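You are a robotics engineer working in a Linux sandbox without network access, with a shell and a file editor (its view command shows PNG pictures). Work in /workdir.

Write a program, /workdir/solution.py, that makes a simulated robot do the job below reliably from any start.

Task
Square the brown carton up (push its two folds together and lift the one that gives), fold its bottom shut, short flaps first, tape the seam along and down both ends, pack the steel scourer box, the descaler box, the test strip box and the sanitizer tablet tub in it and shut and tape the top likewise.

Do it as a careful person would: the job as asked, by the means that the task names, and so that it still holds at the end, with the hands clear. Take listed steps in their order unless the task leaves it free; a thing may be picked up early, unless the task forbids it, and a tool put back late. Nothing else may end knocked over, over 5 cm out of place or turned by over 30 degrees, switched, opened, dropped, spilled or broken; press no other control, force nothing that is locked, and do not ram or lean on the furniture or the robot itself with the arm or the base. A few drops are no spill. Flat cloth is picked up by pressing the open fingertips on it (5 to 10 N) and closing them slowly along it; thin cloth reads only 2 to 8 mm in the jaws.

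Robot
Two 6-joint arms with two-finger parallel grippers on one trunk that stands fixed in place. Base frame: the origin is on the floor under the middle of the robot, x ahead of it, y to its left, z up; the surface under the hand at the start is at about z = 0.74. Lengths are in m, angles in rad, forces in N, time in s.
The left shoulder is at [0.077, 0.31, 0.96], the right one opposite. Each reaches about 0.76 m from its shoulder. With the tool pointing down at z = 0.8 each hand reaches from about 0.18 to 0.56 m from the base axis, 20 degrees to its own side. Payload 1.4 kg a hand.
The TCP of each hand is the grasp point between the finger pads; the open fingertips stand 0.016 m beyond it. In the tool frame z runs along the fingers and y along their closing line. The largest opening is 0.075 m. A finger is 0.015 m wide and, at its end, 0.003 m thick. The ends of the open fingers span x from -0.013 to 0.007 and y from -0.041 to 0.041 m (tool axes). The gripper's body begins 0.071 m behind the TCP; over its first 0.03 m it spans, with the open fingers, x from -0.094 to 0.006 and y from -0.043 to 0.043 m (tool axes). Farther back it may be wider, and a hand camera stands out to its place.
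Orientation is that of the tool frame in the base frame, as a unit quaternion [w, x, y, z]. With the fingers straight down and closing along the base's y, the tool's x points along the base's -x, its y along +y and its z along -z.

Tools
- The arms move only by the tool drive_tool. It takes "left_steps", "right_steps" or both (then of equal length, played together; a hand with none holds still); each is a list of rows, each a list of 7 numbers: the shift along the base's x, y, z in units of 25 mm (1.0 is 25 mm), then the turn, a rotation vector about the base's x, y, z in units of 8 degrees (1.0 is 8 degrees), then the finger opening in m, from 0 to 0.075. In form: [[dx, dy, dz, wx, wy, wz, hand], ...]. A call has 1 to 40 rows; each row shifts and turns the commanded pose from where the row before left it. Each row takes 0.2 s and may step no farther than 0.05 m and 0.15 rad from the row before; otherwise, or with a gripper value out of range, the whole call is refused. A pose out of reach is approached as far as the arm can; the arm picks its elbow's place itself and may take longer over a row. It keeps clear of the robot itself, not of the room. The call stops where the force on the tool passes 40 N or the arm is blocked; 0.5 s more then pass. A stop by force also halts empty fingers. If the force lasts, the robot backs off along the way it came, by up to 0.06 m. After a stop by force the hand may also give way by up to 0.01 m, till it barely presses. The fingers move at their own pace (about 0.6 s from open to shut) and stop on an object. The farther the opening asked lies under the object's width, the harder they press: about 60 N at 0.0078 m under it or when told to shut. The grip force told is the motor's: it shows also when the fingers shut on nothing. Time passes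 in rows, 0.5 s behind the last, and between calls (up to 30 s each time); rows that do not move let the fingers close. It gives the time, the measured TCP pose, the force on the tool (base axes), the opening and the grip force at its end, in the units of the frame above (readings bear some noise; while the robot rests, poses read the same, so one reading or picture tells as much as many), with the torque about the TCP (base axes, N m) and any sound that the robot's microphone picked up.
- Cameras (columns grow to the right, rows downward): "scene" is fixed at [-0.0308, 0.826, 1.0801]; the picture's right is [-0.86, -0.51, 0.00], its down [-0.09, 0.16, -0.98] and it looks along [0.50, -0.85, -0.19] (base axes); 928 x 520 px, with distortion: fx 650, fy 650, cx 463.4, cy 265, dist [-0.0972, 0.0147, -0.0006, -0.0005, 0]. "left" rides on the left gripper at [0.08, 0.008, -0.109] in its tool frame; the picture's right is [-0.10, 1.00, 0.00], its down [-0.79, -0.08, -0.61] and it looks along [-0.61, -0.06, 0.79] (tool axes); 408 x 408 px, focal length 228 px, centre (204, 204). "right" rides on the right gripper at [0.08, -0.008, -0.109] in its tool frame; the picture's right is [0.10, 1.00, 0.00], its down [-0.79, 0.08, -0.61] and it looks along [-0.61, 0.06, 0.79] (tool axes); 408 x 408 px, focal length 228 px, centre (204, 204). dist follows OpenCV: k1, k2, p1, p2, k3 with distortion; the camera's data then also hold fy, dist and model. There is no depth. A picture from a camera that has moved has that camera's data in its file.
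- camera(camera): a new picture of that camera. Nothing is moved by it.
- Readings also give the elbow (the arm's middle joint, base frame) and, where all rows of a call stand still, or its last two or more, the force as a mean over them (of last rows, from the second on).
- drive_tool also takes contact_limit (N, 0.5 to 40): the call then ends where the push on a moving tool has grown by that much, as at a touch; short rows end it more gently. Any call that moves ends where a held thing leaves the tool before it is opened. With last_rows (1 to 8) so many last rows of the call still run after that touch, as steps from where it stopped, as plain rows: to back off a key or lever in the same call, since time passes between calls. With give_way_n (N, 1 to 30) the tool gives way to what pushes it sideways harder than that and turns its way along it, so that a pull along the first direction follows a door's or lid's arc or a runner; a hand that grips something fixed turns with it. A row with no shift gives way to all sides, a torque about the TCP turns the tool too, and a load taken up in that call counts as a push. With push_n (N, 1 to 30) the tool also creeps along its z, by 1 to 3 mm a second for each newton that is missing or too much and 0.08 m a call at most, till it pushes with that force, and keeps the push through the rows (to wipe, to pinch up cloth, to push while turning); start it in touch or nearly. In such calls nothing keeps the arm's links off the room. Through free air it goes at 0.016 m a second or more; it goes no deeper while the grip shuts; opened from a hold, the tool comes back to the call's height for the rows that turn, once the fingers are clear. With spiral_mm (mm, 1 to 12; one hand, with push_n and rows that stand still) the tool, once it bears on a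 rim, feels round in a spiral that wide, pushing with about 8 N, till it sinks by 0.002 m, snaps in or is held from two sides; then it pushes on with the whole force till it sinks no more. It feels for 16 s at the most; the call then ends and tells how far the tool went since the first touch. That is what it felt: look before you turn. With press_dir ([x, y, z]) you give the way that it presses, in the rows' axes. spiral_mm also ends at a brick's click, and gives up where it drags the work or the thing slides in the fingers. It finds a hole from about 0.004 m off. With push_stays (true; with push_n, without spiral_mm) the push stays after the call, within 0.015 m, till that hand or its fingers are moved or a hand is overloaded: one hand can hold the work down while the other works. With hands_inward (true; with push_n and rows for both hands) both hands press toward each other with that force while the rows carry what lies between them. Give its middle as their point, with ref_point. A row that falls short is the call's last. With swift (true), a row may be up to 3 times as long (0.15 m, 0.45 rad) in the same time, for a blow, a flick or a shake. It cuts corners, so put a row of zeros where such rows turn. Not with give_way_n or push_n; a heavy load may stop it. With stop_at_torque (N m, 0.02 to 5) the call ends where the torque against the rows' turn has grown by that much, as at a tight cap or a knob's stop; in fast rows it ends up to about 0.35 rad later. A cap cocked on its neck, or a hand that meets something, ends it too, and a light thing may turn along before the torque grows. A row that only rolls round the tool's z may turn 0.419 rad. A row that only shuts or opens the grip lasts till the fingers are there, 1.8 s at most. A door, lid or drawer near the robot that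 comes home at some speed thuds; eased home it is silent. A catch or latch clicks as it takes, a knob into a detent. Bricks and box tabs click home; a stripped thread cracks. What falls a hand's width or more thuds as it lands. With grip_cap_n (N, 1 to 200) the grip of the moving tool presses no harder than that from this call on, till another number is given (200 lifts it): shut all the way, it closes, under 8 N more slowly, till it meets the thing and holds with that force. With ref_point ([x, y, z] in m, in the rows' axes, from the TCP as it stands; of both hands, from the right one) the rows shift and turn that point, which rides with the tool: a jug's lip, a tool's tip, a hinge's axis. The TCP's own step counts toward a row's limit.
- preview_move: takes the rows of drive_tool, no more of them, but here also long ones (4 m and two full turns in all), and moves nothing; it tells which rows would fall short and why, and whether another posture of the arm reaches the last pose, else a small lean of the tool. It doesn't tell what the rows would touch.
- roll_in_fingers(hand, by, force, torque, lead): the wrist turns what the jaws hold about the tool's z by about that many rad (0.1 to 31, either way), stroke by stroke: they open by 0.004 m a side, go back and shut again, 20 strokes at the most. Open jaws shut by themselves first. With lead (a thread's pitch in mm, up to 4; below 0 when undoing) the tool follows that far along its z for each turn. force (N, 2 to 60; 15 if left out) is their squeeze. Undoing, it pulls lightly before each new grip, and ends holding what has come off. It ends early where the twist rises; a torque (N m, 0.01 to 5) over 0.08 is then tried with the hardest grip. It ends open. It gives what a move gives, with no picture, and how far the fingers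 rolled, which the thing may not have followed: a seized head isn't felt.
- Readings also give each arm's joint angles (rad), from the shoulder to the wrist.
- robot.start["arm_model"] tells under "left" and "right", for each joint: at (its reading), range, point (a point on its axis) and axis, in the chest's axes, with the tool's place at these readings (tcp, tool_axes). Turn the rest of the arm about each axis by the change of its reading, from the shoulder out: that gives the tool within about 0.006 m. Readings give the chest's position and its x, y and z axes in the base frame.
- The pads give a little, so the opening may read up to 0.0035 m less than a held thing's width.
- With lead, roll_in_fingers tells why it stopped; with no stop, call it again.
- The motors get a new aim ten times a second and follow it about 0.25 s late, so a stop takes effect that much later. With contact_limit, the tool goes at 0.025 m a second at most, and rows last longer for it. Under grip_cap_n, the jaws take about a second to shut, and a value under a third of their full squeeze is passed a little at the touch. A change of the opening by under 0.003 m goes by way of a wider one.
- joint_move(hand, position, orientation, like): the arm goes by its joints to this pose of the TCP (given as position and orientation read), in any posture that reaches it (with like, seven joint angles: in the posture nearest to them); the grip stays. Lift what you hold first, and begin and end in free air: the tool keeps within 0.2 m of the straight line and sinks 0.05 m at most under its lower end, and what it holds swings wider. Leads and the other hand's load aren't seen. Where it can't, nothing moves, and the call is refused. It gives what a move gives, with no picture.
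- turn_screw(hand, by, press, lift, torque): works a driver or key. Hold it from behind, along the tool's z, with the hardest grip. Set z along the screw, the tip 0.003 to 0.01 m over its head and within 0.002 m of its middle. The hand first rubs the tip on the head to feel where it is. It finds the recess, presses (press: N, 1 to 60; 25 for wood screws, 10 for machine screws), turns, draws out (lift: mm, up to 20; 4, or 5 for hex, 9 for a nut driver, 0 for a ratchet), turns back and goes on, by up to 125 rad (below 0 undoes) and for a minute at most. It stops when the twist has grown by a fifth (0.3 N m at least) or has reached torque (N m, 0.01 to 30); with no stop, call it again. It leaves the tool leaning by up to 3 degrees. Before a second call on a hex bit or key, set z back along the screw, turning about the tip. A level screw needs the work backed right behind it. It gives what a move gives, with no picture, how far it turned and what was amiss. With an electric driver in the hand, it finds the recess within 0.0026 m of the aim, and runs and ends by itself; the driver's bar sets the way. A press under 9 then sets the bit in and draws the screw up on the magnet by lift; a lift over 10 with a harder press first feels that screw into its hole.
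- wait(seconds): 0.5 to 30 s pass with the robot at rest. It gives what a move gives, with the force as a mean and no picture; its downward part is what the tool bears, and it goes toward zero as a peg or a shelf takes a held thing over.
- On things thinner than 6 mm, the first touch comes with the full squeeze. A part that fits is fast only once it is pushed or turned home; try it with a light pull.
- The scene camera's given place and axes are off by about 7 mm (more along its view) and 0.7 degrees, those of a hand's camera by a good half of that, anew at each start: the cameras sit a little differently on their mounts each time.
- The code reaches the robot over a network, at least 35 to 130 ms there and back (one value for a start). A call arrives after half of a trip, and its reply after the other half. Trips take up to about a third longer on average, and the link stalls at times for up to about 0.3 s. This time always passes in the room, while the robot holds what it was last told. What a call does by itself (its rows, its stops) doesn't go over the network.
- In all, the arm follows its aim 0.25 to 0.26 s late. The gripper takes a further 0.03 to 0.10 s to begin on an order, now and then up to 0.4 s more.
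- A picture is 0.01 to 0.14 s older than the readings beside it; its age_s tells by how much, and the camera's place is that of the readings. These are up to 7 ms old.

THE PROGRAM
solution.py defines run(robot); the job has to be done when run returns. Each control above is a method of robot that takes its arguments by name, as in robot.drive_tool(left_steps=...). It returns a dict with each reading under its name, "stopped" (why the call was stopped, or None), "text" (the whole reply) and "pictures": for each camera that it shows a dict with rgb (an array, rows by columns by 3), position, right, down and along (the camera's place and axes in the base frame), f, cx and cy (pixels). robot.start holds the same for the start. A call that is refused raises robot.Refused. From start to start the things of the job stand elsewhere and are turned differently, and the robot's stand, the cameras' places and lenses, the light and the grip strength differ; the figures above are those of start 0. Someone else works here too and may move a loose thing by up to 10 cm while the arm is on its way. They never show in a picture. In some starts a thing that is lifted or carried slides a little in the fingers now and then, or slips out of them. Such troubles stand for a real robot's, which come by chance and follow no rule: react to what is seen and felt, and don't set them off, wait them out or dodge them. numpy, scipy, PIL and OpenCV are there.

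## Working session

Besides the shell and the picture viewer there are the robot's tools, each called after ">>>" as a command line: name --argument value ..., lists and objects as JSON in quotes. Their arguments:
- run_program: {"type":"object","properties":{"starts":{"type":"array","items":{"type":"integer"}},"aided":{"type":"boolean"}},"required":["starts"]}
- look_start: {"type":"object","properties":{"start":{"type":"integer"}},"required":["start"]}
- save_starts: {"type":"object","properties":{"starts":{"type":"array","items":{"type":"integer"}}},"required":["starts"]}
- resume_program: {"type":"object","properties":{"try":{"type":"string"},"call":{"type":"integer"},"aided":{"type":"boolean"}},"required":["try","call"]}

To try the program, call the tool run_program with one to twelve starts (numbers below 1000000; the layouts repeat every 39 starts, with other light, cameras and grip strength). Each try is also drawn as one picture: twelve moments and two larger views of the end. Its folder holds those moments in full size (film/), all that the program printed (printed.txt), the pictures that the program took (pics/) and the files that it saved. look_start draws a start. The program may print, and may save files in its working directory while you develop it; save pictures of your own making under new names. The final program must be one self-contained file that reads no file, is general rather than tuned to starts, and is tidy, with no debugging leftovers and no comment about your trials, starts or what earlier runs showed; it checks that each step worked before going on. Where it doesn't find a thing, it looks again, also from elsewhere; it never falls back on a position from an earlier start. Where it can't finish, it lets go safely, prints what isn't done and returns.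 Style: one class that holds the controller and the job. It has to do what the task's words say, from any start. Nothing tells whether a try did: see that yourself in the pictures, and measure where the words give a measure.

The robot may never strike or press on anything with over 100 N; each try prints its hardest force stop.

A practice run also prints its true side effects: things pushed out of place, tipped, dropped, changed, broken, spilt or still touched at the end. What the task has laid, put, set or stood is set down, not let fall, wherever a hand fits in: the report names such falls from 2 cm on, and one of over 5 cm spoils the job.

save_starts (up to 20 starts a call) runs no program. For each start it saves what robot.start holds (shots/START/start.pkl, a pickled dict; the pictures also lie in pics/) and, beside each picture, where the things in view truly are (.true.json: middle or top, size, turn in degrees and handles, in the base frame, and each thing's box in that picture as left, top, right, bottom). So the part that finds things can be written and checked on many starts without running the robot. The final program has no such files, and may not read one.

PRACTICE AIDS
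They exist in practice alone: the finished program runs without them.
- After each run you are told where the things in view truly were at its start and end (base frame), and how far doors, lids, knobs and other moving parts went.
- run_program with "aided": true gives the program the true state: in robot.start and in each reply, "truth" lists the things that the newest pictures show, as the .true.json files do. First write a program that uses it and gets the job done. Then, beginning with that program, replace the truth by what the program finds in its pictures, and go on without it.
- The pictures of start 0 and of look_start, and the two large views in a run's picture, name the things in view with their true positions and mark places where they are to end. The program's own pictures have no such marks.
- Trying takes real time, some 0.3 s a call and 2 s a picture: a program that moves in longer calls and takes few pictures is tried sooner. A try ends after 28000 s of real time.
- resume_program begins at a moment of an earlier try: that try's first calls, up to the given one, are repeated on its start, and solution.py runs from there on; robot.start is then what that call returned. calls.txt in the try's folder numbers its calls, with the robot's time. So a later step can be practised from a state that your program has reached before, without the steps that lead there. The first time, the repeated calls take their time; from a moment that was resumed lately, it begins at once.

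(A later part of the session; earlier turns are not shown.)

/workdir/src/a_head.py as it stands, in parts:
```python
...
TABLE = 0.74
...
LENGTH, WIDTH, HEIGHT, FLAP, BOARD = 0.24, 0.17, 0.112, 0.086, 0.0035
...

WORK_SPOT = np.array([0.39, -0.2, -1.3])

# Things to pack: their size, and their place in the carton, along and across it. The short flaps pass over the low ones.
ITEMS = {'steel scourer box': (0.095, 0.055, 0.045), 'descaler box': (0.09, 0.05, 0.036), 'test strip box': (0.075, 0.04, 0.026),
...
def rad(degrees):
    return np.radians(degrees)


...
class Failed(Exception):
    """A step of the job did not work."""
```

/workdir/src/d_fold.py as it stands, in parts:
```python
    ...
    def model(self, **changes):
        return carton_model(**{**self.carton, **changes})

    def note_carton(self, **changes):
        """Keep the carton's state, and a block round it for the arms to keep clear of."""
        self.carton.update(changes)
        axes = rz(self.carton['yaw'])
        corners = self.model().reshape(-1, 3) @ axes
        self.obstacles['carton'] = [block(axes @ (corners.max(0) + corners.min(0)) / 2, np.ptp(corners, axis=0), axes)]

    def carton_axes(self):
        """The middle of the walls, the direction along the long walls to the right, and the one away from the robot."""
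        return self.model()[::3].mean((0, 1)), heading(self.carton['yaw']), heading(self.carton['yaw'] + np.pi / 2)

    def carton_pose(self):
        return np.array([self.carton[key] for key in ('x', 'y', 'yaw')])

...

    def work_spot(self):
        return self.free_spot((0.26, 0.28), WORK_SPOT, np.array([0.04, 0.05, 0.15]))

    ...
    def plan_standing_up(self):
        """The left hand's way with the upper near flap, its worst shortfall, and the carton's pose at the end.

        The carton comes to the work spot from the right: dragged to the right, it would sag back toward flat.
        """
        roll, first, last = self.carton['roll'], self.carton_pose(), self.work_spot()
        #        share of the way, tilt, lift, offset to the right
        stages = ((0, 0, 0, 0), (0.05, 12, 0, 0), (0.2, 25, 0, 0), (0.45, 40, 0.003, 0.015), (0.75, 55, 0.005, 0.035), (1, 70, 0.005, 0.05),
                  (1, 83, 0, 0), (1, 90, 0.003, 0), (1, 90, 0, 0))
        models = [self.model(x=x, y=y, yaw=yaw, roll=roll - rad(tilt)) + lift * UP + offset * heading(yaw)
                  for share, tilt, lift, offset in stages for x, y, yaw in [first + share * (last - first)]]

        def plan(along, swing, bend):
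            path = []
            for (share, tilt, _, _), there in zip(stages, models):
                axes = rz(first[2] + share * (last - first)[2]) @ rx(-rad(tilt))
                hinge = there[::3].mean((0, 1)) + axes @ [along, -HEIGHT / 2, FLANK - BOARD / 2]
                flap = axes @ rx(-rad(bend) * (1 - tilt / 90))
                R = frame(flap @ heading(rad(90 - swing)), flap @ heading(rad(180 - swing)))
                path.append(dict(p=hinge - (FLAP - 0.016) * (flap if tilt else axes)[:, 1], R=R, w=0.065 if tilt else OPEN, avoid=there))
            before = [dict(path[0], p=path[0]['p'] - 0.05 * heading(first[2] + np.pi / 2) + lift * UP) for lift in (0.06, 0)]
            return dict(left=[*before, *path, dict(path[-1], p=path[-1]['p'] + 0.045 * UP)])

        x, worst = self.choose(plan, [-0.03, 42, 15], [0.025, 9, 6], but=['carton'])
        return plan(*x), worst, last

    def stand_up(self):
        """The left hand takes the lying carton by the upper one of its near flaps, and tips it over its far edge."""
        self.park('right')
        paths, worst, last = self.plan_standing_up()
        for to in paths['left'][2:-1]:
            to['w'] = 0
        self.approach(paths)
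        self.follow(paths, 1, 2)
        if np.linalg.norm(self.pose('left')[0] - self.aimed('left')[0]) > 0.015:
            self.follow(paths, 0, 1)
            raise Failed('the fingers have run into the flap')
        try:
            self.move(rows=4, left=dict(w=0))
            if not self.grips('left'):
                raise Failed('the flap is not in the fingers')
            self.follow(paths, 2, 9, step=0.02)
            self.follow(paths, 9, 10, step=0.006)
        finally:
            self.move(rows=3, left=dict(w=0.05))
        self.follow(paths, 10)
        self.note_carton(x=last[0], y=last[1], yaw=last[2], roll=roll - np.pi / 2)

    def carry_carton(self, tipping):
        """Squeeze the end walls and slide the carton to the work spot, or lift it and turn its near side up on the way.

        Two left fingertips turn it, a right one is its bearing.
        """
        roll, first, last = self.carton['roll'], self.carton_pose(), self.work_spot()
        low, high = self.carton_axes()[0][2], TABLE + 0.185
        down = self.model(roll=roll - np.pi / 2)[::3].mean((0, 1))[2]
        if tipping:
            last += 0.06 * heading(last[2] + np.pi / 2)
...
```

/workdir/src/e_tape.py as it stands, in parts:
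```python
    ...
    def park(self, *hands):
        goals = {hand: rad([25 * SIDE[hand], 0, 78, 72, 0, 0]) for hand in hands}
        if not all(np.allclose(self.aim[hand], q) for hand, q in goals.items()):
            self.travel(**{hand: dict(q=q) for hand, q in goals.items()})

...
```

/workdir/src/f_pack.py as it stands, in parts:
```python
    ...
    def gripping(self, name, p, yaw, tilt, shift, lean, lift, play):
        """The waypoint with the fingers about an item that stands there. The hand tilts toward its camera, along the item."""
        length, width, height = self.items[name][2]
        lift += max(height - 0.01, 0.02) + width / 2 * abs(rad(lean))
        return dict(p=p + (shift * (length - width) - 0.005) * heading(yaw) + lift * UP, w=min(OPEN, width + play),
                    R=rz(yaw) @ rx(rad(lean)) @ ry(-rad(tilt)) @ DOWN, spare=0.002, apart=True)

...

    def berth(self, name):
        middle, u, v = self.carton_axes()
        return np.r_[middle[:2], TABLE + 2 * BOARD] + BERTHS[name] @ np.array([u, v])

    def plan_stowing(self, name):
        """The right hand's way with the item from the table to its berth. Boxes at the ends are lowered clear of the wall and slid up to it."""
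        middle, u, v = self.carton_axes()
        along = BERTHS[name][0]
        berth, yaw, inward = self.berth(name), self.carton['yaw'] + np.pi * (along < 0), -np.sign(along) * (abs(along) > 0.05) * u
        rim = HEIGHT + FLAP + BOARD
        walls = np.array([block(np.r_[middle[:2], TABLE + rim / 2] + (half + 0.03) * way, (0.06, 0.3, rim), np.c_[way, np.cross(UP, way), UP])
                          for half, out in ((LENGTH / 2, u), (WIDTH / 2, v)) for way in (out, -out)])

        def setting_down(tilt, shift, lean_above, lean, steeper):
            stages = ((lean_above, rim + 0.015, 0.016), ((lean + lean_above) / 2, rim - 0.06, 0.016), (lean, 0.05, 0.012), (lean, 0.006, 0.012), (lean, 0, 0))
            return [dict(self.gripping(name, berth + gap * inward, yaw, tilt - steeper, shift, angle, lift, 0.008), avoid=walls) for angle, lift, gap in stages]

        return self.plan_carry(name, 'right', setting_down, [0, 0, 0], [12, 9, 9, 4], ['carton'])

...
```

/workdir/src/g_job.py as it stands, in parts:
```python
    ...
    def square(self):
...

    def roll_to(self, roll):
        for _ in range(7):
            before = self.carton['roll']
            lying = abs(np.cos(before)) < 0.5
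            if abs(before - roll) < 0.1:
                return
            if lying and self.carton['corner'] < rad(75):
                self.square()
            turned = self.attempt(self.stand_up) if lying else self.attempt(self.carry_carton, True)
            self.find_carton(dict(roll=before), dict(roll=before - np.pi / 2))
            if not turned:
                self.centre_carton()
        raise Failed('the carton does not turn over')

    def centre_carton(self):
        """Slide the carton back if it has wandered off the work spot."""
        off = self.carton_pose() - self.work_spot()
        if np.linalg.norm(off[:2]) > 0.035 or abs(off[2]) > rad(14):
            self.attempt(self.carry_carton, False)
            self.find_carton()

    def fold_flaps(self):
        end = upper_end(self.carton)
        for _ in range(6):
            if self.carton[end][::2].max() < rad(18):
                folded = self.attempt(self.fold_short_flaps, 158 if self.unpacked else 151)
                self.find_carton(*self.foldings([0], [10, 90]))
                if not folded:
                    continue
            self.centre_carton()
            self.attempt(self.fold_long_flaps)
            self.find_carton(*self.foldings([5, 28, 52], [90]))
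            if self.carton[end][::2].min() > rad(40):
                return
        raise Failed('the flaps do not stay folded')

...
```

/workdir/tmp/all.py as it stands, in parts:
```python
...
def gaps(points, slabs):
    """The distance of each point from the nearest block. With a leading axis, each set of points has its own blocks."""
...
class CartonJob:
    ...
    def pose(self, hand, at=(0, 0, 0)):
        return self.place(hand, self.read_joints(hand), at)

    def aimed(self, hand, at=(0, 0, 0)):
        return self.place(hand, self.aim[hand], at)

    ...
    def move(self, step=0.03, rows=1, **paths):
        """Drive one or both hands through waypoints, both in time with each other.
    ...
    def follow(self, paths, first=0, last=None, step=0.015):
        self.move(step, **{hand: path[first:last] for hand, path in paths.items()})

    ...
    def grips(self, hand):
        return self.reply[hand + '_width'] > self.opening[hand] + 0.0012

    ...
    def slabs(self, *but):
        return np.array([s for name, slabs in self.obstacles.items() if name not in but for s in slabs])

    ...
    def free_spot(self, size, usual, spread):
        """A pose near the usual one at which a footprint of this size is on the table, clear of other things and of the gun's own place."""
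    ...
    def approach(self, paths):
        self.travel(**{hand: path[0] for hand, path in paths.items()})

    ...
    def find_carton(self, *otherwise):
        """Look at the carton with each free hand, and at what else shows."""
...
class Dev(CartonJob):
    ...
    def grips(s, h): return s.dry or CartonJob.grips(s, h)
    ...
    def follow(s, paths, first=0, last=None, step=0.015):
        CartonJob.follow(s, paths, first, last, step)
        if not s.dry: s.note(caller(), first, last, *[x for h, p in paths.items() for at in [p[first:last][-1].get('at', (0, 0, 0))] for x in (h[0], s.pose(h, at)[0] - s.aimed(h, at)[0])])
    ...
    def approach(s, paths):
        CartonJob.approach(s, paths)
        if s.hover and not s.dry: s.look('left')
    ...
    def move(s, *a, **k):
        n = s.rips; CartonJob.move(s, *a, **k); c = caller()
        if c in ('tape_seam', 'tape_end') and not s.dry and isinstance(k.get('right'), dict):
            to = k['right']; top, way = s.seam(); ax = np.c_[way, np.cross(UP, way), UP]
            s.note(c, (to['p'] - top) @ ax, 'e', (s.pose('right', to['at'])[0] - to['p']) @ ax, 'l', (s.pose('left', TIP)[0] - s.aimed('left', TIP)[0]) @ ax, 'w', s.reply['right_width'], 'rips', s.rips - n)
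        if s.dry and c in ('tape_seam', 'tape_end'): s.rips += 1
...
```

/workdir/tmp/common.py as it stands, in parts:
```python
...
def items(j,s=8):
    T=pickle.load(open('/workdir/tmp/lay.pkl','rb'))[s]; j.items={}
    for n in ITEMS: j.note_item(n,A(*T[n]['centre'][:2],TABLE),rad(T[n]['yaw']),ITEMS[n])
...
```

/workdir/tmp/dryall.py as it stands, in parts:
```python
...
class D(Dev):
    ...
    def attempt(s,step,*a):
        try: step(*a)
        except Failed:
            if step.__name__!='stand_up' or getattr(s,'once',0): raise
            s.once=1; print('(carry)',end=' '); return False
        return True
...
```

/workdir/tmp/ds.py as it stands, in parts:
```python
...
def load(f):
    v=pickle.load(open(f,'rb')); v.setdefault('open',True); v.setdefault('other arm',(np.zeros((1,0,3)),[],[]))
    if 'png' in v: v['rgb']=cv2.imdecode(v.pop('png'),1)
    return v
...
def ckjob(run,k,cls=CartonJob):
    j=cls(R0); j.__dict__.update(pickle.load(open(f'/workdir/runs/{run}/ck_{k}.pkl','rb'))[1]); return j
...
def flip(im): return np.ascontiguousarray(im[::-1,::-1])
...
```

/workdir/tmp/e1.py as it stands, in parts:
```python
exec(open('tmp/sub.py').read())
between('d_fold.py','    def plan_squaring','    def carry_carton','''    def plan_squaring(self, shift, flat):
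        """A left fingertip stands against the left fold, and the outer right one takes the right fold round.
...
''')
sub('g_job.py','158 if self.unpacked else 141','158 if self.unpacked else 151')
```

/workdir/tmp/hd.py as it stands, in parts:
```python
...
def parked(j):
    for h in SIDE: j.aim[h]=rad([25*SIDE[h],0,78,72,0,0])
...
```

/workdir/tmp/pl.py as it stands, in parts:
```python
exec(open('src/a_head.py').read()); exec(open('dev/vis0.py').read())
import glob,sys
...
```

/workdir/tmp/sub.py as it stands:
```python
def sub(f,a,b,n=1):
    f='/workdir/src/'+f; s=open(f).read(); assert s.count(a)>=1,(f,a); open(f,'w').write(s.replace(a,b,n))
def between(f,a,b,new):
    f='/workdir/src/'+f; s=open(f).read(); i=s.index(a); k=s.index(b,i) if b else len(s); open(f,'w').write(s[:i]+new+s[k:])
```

```bash
cd /workdir; cat > tmp/t10.py <<'E'
exec(open('/workdir/tmp/ds.py').read())
spots=[(.41,-.14,-74),(.43,-.17,-74),(.41,-.12,-85),(.43,-.16,-85),(.42,-.2,-100),(.42,-.24,-100),(.42,-.2,-110)]
for s in sys.argv[1:]:
    j=ckjob(f'071_start{s}',3,Dev); j.dry=True; j.robot.n=0; parked(j); out=[mm(j.carton_pose()[:2]),dg(j.carton['yaw'])]
    for x,y,a in spots:
        j.note_carton(x=x,y=y,yaw=rad(a)); j.worst={}; p,w,_=j.plan_standing_up(); 
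        room=min(gaps(j.model().reshape(-1,3),j.slabs('table','carton','platform')).min(),gaps(j.slabs('table','carton','platform').reshape(-1,3),j.model()).min())
        out.append('%.2f(%d)'%(w,room*1e3))
    print(s,*out, j.why(p,['carton']), dg(j.errors['left'][:6]), mm(j.errors['left'][6:9]))
E
python3 tmp/t10.py 0 1 3 5 8 9 > tmp/d0.txt 2>&1 & python3 tmp/t10.py 14 16 17 22 30 34 > tmp/d1.txt 2>&1; wait; cat tmp/d0.txt tmp/d1.txt
```

```text
0 [487, -126] -89 0.48(67) 0.39(100) 0.42(54) 0.14(95) 0.08(108) 0.08(92) 0.08(93) l joints [11, 6] 0.1; l things [3, 15] -0.3 [0, 0, 0, 3, -1, 5] [10, 5, -3]
1 [385, -155] -75 1.38(46) 0.94(60) 1.50(32) 0.98(66) 0.63(99) 0.63(93) 0.40(87) l platform [1, 21] 0.4; l things [3, 13] 0.3 [0, 0, 0, -3, 1, 3] [-10, -10, 2]
3 [384, -179] -90 0.79(0) 0.36(30) 0.70(-1) 0.34(24) 0.12(53) 0.11(53) 0.08(35) l joints [11, 6] 0.1; l platform [1, 20] -0.2 [0, 1, 0, 0, 2, 1] [3, -1, 1]
5 [476, -12] -110 0.93(122) 0.59(99) 0.65(139) 0.46(113) 0.18(135) 0.20(95) 0.10(115) l joints [11, 6] 0.1; l platform [1, 20] -0.1 [0, 0, 0, 2, 0, 4] [5, -2, -3]
8 [389, -172] -88 0.83(0) 0.42(21) 0.65(-10) 0.39(30) 0.14(44) 0.13(83) 0.08(40) l joints [11, 6] 0.1; l platform [1, 20] -0.1 [1, 0, 0, 0, -1, 1] [1, 2, 2]
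9 [476, -141] -91 0.87(82) 0.49(86) 0.66(76) 0.44(103) 0.17(113) 0.16(97) 0.09(99) l joints [11, 6] 0.1; l platform [1, 20] -0.1 [0, 0, 0, 0, 0, 0] [3, 1, 2]
14 [412, -221] -105 0.66(0) 0.36(-6) 0.58(-6) 0.23(-4) 0.08(33) 0.07(49) 0.06(16) l joints [7, 6] 0.1; l things [3, 15] -0.3 [1, 1, 1, 1, -1, 0] [4, -2, 4]
16 [466, -91] -81 1.07(-6) 0.85(0) 1.05(-5) 0.80(-3) 0.36(17) 0.33(35) 0.11(30) l joints [11, 6] 0.1; l platform [1, 21] 0.1 [0, 1, 1, -1, 2, 1] [-3, 0, 7]
17 [388, -139] -87 0.92(33) 0.40(30) 0.79(21) 0.43(48) 0.35(53) 0.32(53) 0.09(40) l joints [11, 6] 0.1; l platform [1, 21] 0.1 [0, 1, 0, -4, 0, -5] [-14, 0, 4]
22 [364, -103] -76 0.66(0) 0.30(11) 0.56(12) 0.18(0) 0.08(1) 0.08(0) 0.09(12) l joints [11, 6] 0.1; l platform [1, 20] -0.3 [0, 1, -1, 2, 1, -2] [5, -5, -2]
30 [356, -95] -74 1.00(62) 0.62(78) 0.74(64) 0.59(97) 0.26(93) 0.25(95) 0.09(81) l joints [11, 6] 0.1; l platform [1, 20] 0.0 [0, 0, 0, 1, 0, 4] [1, 0, -2]
34 [435, -234] -87 0.85(0) 0.67(-6) 0.77(-1) 0.49(-6) 0.22(4) 0.20(43) 0.10(0) l joints [7, 6] 0.1; l things [3, 15] -0.0 [0, 1, 0, 1, 3, 1] [7, -5, 3]
```

```bash
cd /workdir; cat > tmp/e.py <<'E'
exec(open('tmp/sub.py').read())
between('d_fold.py','    def stand_up(self):','    def carry_carton','''    def stand_up(self):
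        """The left hand takes the lying carton by the upper one of its near flaps, and tips it over its far edge."""
        paths, worst, last = self.plan_standing_up()
        if worst > 1:
            raise Failed('there is no room for the arms')
        for to in paths['left'][3:-1]:
            to['w'] = 0
        self.approach(paths)
        self.follow(paths, 1, 3)
        if np.linalg.norm(self.pose('left')[0] - self.aimed('left')[0]) > 0.015:
            self.follow(paths, 0, 1)
            raise Failed('the fingers have run into the flap')
        try:
            self.move(rows=4, left=dict(w=0))
            if not self.grips('left'):
                raise Failed('the flap is not in the fingers')
            self.follow(paths, 3, 10, step=0.02)
            self.follow(paths, 10, 11, step=0.006)
        finally:
            self.move(rows=3, left=dict(w=0.05))
        self.follow(paths, 11)
        self.note_carton(x=last[0], y=last[1], yaw=last[2], roll=self.carton['roll'] - np.pi / 2)

''')
sub('d_fold.py',"""        roll, first, last = self.carton['roll'], self.carton_pose(), self.work_spot()
        #        share of the way, tilt""","""        self.park('right')
        roll, first, last = self.carton['roll'], self.carton_pose(), self.spot(WORK_SPOT)
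        #        share of the way, tilt""")
sub('d_fold.py','''    def work_spot(self):
        return self.free_spot((0.26, 0.28), WORK_SPOT, np.array([0.04, 0.05, 0.15]))''','''    def spot(self, usual):
        return self.free_spot((0.26, 0.28), usual, np.array([0.04, 0.05, 0.15]))''')
sub('d_fold.py','''    def carry_carton(self, tipping):
        """Squeeze the end walls and slide the carton to the work spot, or lift it and turn its near side up on the way.''','''    def carry_carton(self, spot, tipping):
        """Squeeze the end walls and slide the carton to this spot, or lift it and turn its near side up on the way.''')
sub('d_fold.py',"self.carton_pose(), self.work_spot()","self.carton_pose(), self.spot(spot)")
between('g_job.py','    def roll_to','    def fold_flaps','''    def roll_to(self, roll):
        turned = True
        for _ in range(7):
            before = self.carton['roll']
            if abs(before - roll) < 0.1:
                return
            if abs(np.cos(before)) > 0.5:
                self.centre_carton()
                turned = self.attempt(self.carry_carton, WORK_SPOT, True)
            else:
                if not turned or self.plan_standing_up()[1] > 0.55:
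                    self.centre_carton(TIPPING_SPOT)
                if self.carton['corner'] < rad(75):
                    self.square()
                turned = self.attempt(self.stand_up)
            self.find_carton(dict(roll=before), dict(roll=before - np.pi / 2))
        raise Failed('the carton does not turn over')

    def centre_carton(self, spot=WORK_SPOT):
        """Slide the carton to this spot if it is off it."""
        off = self.carton_pose() - self.spot(spot)
        if np.linalg.norm(off[:2]) > 0.035 or abs(off[2]) > rad(14):
            self.attempt(self.carry_carton, spot, False)
            self.find_carton()

''')
sub('a_head.py',"WORK_SPOT = np.array([0.39, -0.2, -1.3])","# Poses (x, y, yaw) of the carton in which both arms can work on it, and in which the left one can tip it.\nWORK_SPOT, TIPPING_SPOT = np.array([0.39, -0.2, -1.3]), np.array([0.42, -0.22, -1.75])")
between('a_head.py',"# Things to pack:","\n# Hue",'''# Things to pack: their size, and their place in the carton, along and across it. The tub stands on the descaler box:
# only the lowest box fits under the sweep of a short flap, so the others keep to the middle.
ITEMS = {'steel scourer box': (0.095, 0.055, 0.045), 'descaler box': (0.09, 0.05, 0.036), 'test strip box': (0.075, 0.04, 0.026),
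         'sanitizer tablet tub': (0.05, 0.05, 0.045)}
BERTHS = dict(zip(ITEMS, ((0.003, 0.033), (-0.007, -0.035), (0.085, -0.036), (-0.004, -0.035))))
''')
between('f_pack.py',"    def berth","        rim = HEIGHT",'''    def plan_stowing(self, name):
        """The right hand's way with the item from the table to its berth. At the end of the carton it goes in clear of the flap."""
        middle, u, v = self.carton_axes()
        floor = 2 * BOARD + (name == 'sanitizer tablet tub') * self.items['descaler box'][2][2]
        berth, inward = np.r_[middle[:2], TABLE + floor] + BERTHS[name] @ np.array([u, v]), -u * (BERTHS[name][0] > 0.05)
''')
sub('f_pack.py',"""            stages = ((lean_above, rim + 0.015, 0.016), ((lean + lean_above) / 2, rim - 0.06, 0.016), (lean, 0.05, 0.012), (lean, 0.006, 0.012), (lean, 0, 0))
            return [dict(self.gripping(name, berth + gap * inward, yaw, tilt - steeper, shift, angle, lift, 0.008), avoid=walls) for angle, lift, gap in stages]""",
"""            stages = ((lean_above, rim - floor + 0.022, 0.02), ((lean + lean_above) / 2, rim - floor - 0.075, 0.018), (lean, 0.05, 0), (lean, 0.006, 0), (lean, 0, 0))
            return [dict(self.gripping(name, berth + gap * inward, self.carton['yaw'], tilt - steeper, shift, angle, lift, 0.008), avoid=walls)
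                    for angle, lift, gap in stages]""")
E
python3 tmp/e.py; grep -n "work_spot\|berth(" src/*.py tmp/dryall.py; cat src/e_tape.py; grep -n -B1 -A6 'GRASPS' src/a_head.py; grep -n -A10 'def park' src/*.py
```

```text
tmp/dryall.py:25:            j.chain(1,2); j.squared=True; x,y,yaw=j.work_spot(); j.note_carton(x=x,y=y,yaw=yaw,corner=np.pi/2,roll=-np.pi if first<7 else -2*np.pi,bottom=pairs(0,0) if first<5 else pairs(90,90))

    # ------------------------------------------------------------------ the tape gun

    def park(self, *hands):
        goals = {hand: rad([25 * SIDE[hand], 0, 78, 72, 0, 0]) for hand in hands}
        if not all(np.allclose(self.aim[hand], q) for hand, q in goals.items()):
            self.travel(**{hand: dict(q=q) for hand, q in goals.items()})

    def note_gun(self, pose):
        self.gun = pose
        self.obstacles['gun'] = gun_slabs(*pose)

    def gun_is_at(self, pose, within):
        return np.linalg.norm((self.gun - pose)[:2]) < within and np.cos(self.gun[2] - pose[2]) > np.cos(rad(13))

    def over_gun(self, grasp, pose, back):
        (point, R), (x, y, yaw) = grasp, pose
        return dict(p=[x, y, TABLE + GUN_HEIGHT] + rz(yaw) @ (point - back * R[:, 2]), R=rz(yaw) @ R)

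    def reach_gun(self, grasps, to):
        """Bring the hand over the gun, ready for the first of these grasps that has room there and where it is to go, and tell which that is."""
        def has_room(grasp):
            path = [dict(self.over_gun(grasp, pose, back), w=0.06, apart=True) for pose in (self.gun, to) for back in (0.07, 0)]
            return self.shortfalls(dict(right=path), self.slabs('gun')).max() < 0.9

        for looks in range(8):
            believed, grasp = self.gun, next(filter(has_room, grasps), None)
            if grasp:
                self.travel(right=dict(self.over_gun(grasp, believed, 0.07), w=OPEN))
            elif looks:
                roll = np.r_[believed[:2], TABLE + GUN_HEIGHT] + rz(believed[2]) @ ROLL
                way = unit(np.r_[self.gun_stand[:2], roll[2]] - roll)
                self.shove('right', 'gun', roll - 0.055 * way, way, 0.09)
            self.find_gun(believed, [self.look('right')])
            if grasp and self.gun_is_at(believed, 0.009):
                return grasp
        raise Failed('the tape gun cannot be reached')

    def take_gun(self, grasps, to):
        grasp = self.reach_gun(grasps, to)
        if self.gun_home is None:
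            self.gun_home = self.gun
        self.move(0.015, right=[dict(self.over_gun(grasp, self.gun, back), w=0.06) for back in (0.05, 0)])
        self.settle('right', within=0.0015, tries=3)
        self.move(rows=3, right=dict(w=0))
        if abs(self.reply['right_width'] - HANDLE_WIDTH) > 0.004:
            self.move(rows=3, right=dict(w=0.06))
            raise Failed("the tape gun's handle is not in the fingers")
        point, R = self.grasp = grasp
        self.payload['right'] = GUN_WEIGHT, R.T @ (GUN_MIDDLE - point)
        self.held['right'] = np.c_[(GUN_BALLS[:, :3] - point) @ R, GUN_BALLS[:, 3]]
        del self.obstacles['gun']
        self.move(0.01, right=dict(p=self.aimed('right')[0] + 0.05 * UP))

    def put_gun(self, pose):
        if not len(self.held['right']):
            self.take_gun(GRASPS, pose)
        down = self.over_gun(self.grasp, pose, 0)
        self.travel(right=dict(down, p=down['p'] + 0.05 * UP))
        self.move(0.008, right=dict(down, p=down['p'] - 0.002 * UP))
        self.unload('right')
        self.move(rows=3, right={})
        self.move(rows=3, right=dict(w=0.06))
        self.note_gun(pose)
        self.move(0.02, right=self.over_gun(self.grasp, pose, 0.08))

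    def stand_gun(self):
        """Lay the gun aside, turned so that the hand can take it for taping."""
        middle, u, _ = self.carton_axes()
        place = np.array([max(0.38, self.edge + 0.1), min(-0.575, middle[1] + 0.205 * u[1] - 0.145), 0])
        x, y, _ = self.outward('right', place)
        self.gun_stand = place + [0, 0, np.arctan2(y, x) + rad(82)]
        self.put_gun(self.gun_stand)

    def ready_gun(self):
        """Have the gun in the hand as for taping, also after it has slipped out."""
        if not len(self.held['right']):
            if not self.gun_is_at(self.gun_stand, 0.04):
                self.put_gun(self.gun_stand)
            self.take_gun([TO_TAPE], self.gun_stand)

    def seam(self):
        """The middle of the shut flaps' upper face, and the direction along the seam to the left."""
        middle, u, _ = self.carton_axes()
        return middle + (HEIGHT + BOARD) / 2 * UP, -u

    def rolling(self, along, height, push=(0, 0), steep=82):
        """The waypoint that has the gun's roller there, measured from the seam's middle, pushing along the seam and down."""
        top, way = self.seam()
        point, R = self.grasp
        c, s = np.cos(rad(steep)), np.sin(rad(steep))
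        gun = np.c_[-c * way - s * UP, c * UP - s * way, np.cross(UP, way)]
        height -= self.sag * (push[1] > 5)
        return dict(p=top + along * way + height * UP + (0.002 + self.aside) * gun[:, 2], R=gun @ R, at=R.T @ (ROLLER - point), F=push[0] * way - push[1] * UP)

    def hold_flaps(self):
        """Two left fingertips press the long flaps shut near their left end."""
        top, way = self.seam()
        end = upper_end(self.carton)
        #        height, push, flap angle, opening
        stages = ((0.075, 0, 53, 0.066), (0.043, 0, 56, 0.066), (0.026, 6, 69, 0.05), (0.012, 8, 81, 0.042), (-0.001, 9, 91, 0.04))
        models = [self.model(**{end: pairs(angle, 90)}) for _, _, angle, _ in stages]

        def plan(dip, swing):
            return dict(left=[dict(p=top + 0.09 * way + height * UP, R=pointing(-way, dip, swing), w=opening, at=TIP, F=-push * UP, way=-UP, avoid=there)
                              for (height, push, _, opening), there in zip(stages, models)])

        paths = self.planned(plan, [45, 0], [4, 5], but=['carton'])
        self.approach(paths)
        self.follow(paths, 1, 2)
        if not self.push(paths, 2, within=0.004):
            raise Failed('the long flaps do not go down')
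        self.note_carton(**{end: pairs(90, 90)})

    def back_carton(self):
        """One left fingertip on the top and one on the left wall keep the carton from sliding and from rearing."""
        top, way = self.seam()
        there = self.model()
        wall_tip = TIP + [0, OPEN / 2, 0]

        def plan(swing, tilt):
            R = turn(rad(tilt) * way) @ pointing(-way, 73, swing, -90)
            corner = top + END * way - OPEN * abs(R[2, 1]) * UP
            return dict(left=[dict(p=corner + gap * way + lift * UP, R=R, w=OPEN, at=wall_tip, avoid=there)
                              for gap, lift in ((0.015, 0.055), (0.015, 0.004), (0, 0))])

        paths = self.planned(plan, [0, 0], [5, 15], but=['carton'])
        self.approach(paths)
        self.follow(paths, 1, step=0.008)
        self.move(left=dict(F=-5 * UP, at=TIP - [0, OPEN / 2, 0]))

    def lift_left(self):
        self.move(left=dict(F=np.zeros(3)))
        self.move(0.02, left=dict(p=self.aimed('left')[0] + 0.02 * self.seam()[1] + 0.05 * UP))

    def tape_seam(self):
        """Roll tape from the right end of the seam to beyond its middle, and tear it off. The left hand holds flaps that are not shut yet."""
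        self.ready_gun()
        loose = self.carton[upper_end(self.carton)][::2].min() < rad(75)
        if loose:
            self.hold_flaps()
        self.travel(right=self.rolling(-0.115, 0.05))
        self.sag, pressed = 0, self.rolling(-0.115, ROLLER_RADIUS)
        self.move(0.008, right=[pressed, dict(pressed, F=-8 * UP)])
        self.sag = np.clip(pressed['p'][2] - self.pose('right', pressed['at'])[0][2] - 0.003, 0, 0.008)
        for along in (-0.112, -0.08, -0.035, 0.018):
            self.move(0.006, right=self.rolling(along, ROLLER_RADIUS, (0.5, 8)))
        self.move(0.01, right=[self.rolling(0.018, ROLLER_RADIUS), self.rolling(0.013, 0.04)])
        self.move(0.02, right=self.rolling(-0.08, 0.07))
        if loose:
            self.lift_left()
        if not self.find_tape()[:6].all():
            raise Failed('tape is missing on the seam')

    def tape_end(self):
        """Roll tape up the right wall, round its edge and on to the seam, tear it off and lay the gun aside."""
        r, way = ROLLER_RADIUS, self.seam()[1]
        self.ready_gun()
        self.back_carton()
        self.travel(right=self.rolling(-END - r - 0.03, -0.065))
        self.move(0.008, right=self.rolling(-END - r, -0.065))
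        #        along the seam, height, push along the seam and down
        stages = ((-END - r, -0.065, 7, 0), (-END - r, -0.035, 7, 0), (-END - r, -0.001, 7, 0), (-END - r + 0.004, 0.011, 3, 0),
                  (-END + 0.004, r, 0.5, 1), (-END + 0.008, r, 0.5, 7.5), (-END + 0.05, r, 0.5, 7.5), (-END + 0.05, r, 0, 0))
        rips = self.rips
        for along, height, *push in stages:
            self.move(0.006, right=self.rolling(along, height, push), left=dict(F=-0.9 * push[0] * way - 5 * UP, at=TIP))
        self.move(0.015, right=[self.rolling(-END + 0.04, 0.05), self.rolling(-END - 0.04, 0.07)])
        self.lift_left()
        if self.rips == rips:
            raise Failed('no tape has run off on the end wall')
        self.put_gun(self.gun_stand)
        views = self.look_at(self.seam()[0] - END * way - 0.03 * UP, right=END_VIEW)
        self.find_carton()
        top, way = self.seam()
        if not shows_tape(views, top - END * way - np.outer([0.015, 0.028, 0.041], UP), np.cross(UP, way)).all():
            raise Failed('tape is missing on the end wall')
291-# How the right hand may hold the gun: the point on the handle and the tool's orientation, in the gun's axes.
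292:GRASPS = [(np.array([x, -0.019, z]), ry(-rad(tilt)) @ DOWN @ rz(rad(roll))) for x, z, tilt, roll in (
293-    (-0.07, -0.005, 25, 0), (-0.062, 0.003, -3, 0), (-0.07, -0.005, 42, 0), (-0.06, -0.005, -25, 180), (-0.06, -0.005, 0, 180), (-0.052, -0.005, 20, 180))]
294:TO_TAPE = GRASPS[-1]
295-
296-
297-def project(view, points, eye=None):
298-    position, axes = eye or view['eye']
299-    q = (points - position) @ axes
300-    return q[..., :2] / np.maximum(q[..., 2:], 0.01) * view['f'] + [view['cx'], view['cy']]
src/e_tape.py:4:    def park(self, *hands):
src/e_tape.py-5-        goals = {hand: rad([25 * SIDE[hand], 0, 78, 72, 0, 0]) for hand in hands}
src/e_tape.py-6-        if not all(np.allclose(self.aim[hand], q) for hand, q in goals.items()):
src/e_tape.py-7-            self.travel(**{hand: dict(q=q) for hand, q in goals.items()})
src/e_tape.py-8-
src/e_tape.py-9-    def note_gun(self, pose):
src/e_tape.py-10-        self.gun = pose
src/e_tape.py-11-        self.obstacles['gun'] = gun_slabs(*pose)
src/e_tape.py-12-
src/e_tape.py-13-    def gun_is_at(self, pose, within):
src/e_tape.py-14-        return np.linalg.norm((self.gun - pose)[:2]) < within and np.cos(self.gun[2] - pose[2]) > np.cos(rad(13))
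```

```bash
cd /workdir; sed -i 's/j.work_spot()/j.spot(WORK_SPOT)/' tmp/dryall.py; for r in 071_start16 071_start30 070_start16 066_start8; do echo "## $r"; grep -n -B3 -A14 -m1 -E 'leaves|left the|slipp|held thing' runs/$r/log.txt | cut -c1-170 | grep -v 'plan '; done 2>&1 | head -70; ls runs/071_start16/film
```

```text
## 071_start16
66-   136 back_carton 1 None l [0, 2, -1]
67-  >> 139  heard: thud
68-   139 tape_end [-136, 2, -65] e [-22, -34, 42] l [3, 0, -3] w 0.0 rips 0
69:  >> 140 stopped in row 2 (right hand): the held thing left the tool; the commanded pose is now the measured one
70-   142 FAILED tape_end a move was stopped (stopped in row 2 (right hand): the held thing left the tool; the commanded pose is now the measured one) [('tape_end', 1557)
71-   150 carton True 0 0.9 0.8s at [421, -209] [-75, -180, 88] [90, 90, 89, 90] moved [-1, 1] 0
72-   150    true: err [2, 1] [0, 0] z -1 {'back b': 90, 'front b': 90, 'left b': 100, 'left wall': 88, 'right b': 94}
73-   150 tape #######....
74-   151 gun False reach_gun
75-   153 gun False reach_gun
76-   153 gun False reach_gun
77-   155 gun False reach_gun
78-   155 gun False reach_gun
79-   157 gun False reach_gun
80-   157 gun False reach_gun
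81-   159 gun False reach_gun
82-   159 gun False reach_gun
83-   159 FAILED tape_end the tape gun cannot be found [('tape_end', 1548), ('ready_gun', 1469), ('put_gun', 1447), ('take_gun', 1430), ('reach_gun', 1424), ('find_gun', 
## 071_start30
105-   204    true: err [2, 0] [0, 0] z -1 {'back b': 90, 'front b': 91, 'left b': 101, 'left wall': 89, 'right b': 97}
106-   206 gun True reach_gun [390, -572] 40 moved [10, 3] err [-5, -2] 0 tilt 0
107-   208 gun True reach_gun [390, -571] 40 moved [0, 1] err [-5, -1] 0 tilt 0
108:  >> 212 stopped in row 22 (right hand): the held thing left the tool; the commanded pose is now the measured one heard: thud
109-   214 FAILED tape_seam a move was stopped (stopped in row 22 (right hand): the held thing left the tool; the commanded pose is now the measured one) [('tape_seam', 1
110-   221 carton True 0 0.85 0.9s at [406, -161] [-52, -180, 90] [93, 90, 91, 90] moved [-15, 53] 9
111-   221    true: err [1, 1] [0, 1] z -1 {'back b': 91, 'front b': 91, 'left b': 101, 'left wall': 89, 'right b': 97}
112-   221 tape ....#######
113-   223 gun False reach_gun
114-   225 gun False reach_gun
115-   225 gun False reach_gun
116-   227 gun False reach_gun
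117-   227 gun False reach_gun
118-   229 gun False reach_gun
119-   229 gun False reach_gun
120-   231 gun False reach_gun
121-   231 gun False reach_gun
122-   231 FAILED tape_seam the tape gun cannot be found [('tape_seam', 1528), ('ready_gun', 1469), ('put_gun', 1447), ('take_gun', 1430), ('reach_gun', 1424), ('find_gun
## 070_start16
108-   208 tape_end [-116, 2, 13] e [-1, -3, 1] l [2, 0, -2] w 0.0218 rips 1
109-   209 tape_end [-74, 2, 13] e [-6, -1, 1] l [2, 0, -2] w 0.0218 rips 1
110-   210 tape_end [-74, 2, 13] e [-6, -3, 4] l [2, 0, -2] w 0.0218 rips 0
111:  >> 214 stopped in row 25 (right hand): the held thing left the tool; the commanded pose is now the measured one heard: thud
112-   216 FAILED tape_end a move was stopped (stopped in row 25 (right hand): the held thing left the tool; the commanded pose is now the measured one) [('tape_end', 152
113-   224 carton True 0 0.88 1.0s at [420, -225] [-74, -180, 88] [88, 90, 89, 90] moved [0, -1] 0
114-   224    true: err [3, 1] [-1, 0] z -1 {'back b': 90, 'front b': 90, 'left b': 98, 'left wall': 88, 'right b': 91}
115-   224 tape ###########
116-   226 gun False take_gun
117-   228 gun False take_gun
118-   228 gun False take_gun
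119-   230 gun False take_gun
120-   230 gun False take_gun
121-   232 gun False take_gun
122-   232 gun False take_gun
123-   232 FAILED tape_end the tape gun cannot be found [('tape_end', 1511), ('ready_gun', 1436), ('take_gun', 1392), ('find_gun', 971)]
124-   239 carton True 0 0.88 1.0s at [419, -227] [-74, -180, 88] [88, 90, 90, 90] moved [-1, -1] 0
125-   239    true: err [2, 0] [-1, 0] z -1 {'back b': 90, 'front b': 90, 'left b': 98, 'left wall': 88, 'right b': 91}
## 066_start8
81-   177 carton True 265 0.75 0.2s at [482, -160] [111, -180, 87] [94, 90, 91, 90] moved [23, 0] 8
82-   177    true: err [4, 1] [1, -1] z -1 {'back b': 90, 'front b': 90, 'left b': 100, 'left wall': 88, 'right b': 96}
83-   179 gun True take_gun [386, -595] 38 moved [6, 3] err [2, 1] 0 tilt 0
84:  >> 183 stopped in row 3 (right hand): the held thing left the tool; the commanded pose is now the measured one
85-   185 FAILED tape_seam a move was stopped (stopped in row 3 (right hand): the held thing left the tool; the commanded pose is now the measured one) [('tape_seam', 138
86-   193 carton True 236 0.67 0.2s at [482, -157] [-69, -180, 89] [95, 90, 92, 90] moved [0, 3] 0
87-   193    true: err [4, 5] [1, 1] z -1 {'back b': 90, 'front b': 90, 'left b': 100, 'left wall': 88, 'right b': 96}
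88-   195 gun False take_gun
89-   195 gun False take_gun
90-   197 gun False take_gun
91-   197 gun False take_gun
92-   199 gun False take_gun
00_0s.png
01_23s.png
02_49s.png
03_74s.png
04_96s.png
05_127s.png
06_165s.png
07_204s.png
08_246s.png
09_297s.png
10_347s.png
11_406s.png
```

```bash
cd /workdir; cat > tmp/t11.py <<'E'
exec(open('/workdir/tmp/ds.py').read())
rows=[]
for run,ns in (('071_start16',(151,153,155,157,159)),('071_start30',(223,225,227,229,231)),('070_start16',(226,228,230,232,232))):
    ims=[]
    for n in ns:
        f=glob.glob(f'/workdir/runs/{run}/view_{n:04d}.pkl')
        v=load(f[0]); g=v['truth'].get('red tape gun'); 
        if g: print(run,n,{k:g[k] for k in g if k in('centre','yaw','tilt','foot_top_z')}, 'believed',v['gunpose'])
        ims.append(cv2.resize(flip(v['rgb'])[:,:,::-1],(340,340)))
    rows.append(np.hstack(ims))
cv2.imwrite('/workdir/tmp/o.png',np.vstack(rows))
E
python3 tmp/t11.py
```

```text
071_start16 155 {'centre': [0.35, -0.653, 0.767], 'yaw': 105.0, 'tilt': 176, 'foot_top_z': [0.727, 0.808]} believed [ 0.4814 -0.3753 -0.8203]
071_start30 223 {'centre': [0.512, -0.422, 0.789], 'yaw': 89.0, 'tilt': 90, 'foot_top_z': [0.676, 0.903]} believed [ 0.4868 -0.4096  1.7532]
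071_start30 225 {'centre': [0.512, -0.422, 0.789], 'yaw': 89.0, 'tilt': 90, 'foot_top_z': [0.676, 0.903]} believed [ 0.4868 -0.4096  1.7532]
071_start30 227 {'centre': [0.512, -0.422, 0.789], 'yaw': 89.0, 'tilt': 90, 'foot_top_z': [0.676, 0.903]} believed [ 0.4868 -0.4096  1.7532]
071_start30 229 {'centre': [0.512, -0.422, 0.789], 'yaw': 89.0, 'tilt': 90, 'foot_top_z': [0.676, 0.903]} believed [ 0.4868 -0.4096  1.7532]
071_start30 231 {'centre': [0.512, -0.422, 0.789], 'yaw': 89.0, 'tilt': 90, 'foot_top_z': [0.676, 0.903]} believed [ 0.4868 -0.4096  1.7532]
070_start16 226 {'centre': [0.588, -0.594, 0.769], 'yaw': 91.0, 'tilt': 0, 'foot_top_z': [0.74, 0.798]} believed [ 0.3996 -0.5571  0.9261]
070_start16 228 {'centre': [0.588, -0.594, 0.769], 'yaw': 91.0, 'tilt': 0, 'foot_top_z': [0.74, 0.798]} believed [ 0.3996 -0.5571  0.9261]
070_start16 230 {'centre': [0.588, -0.594, 0.769], 'yaw': 91.0, 'tilt': 0, 'foot_top_z': [0.74, 0.798]} believed [ 0.3996 -0.5571  0.9261]
```

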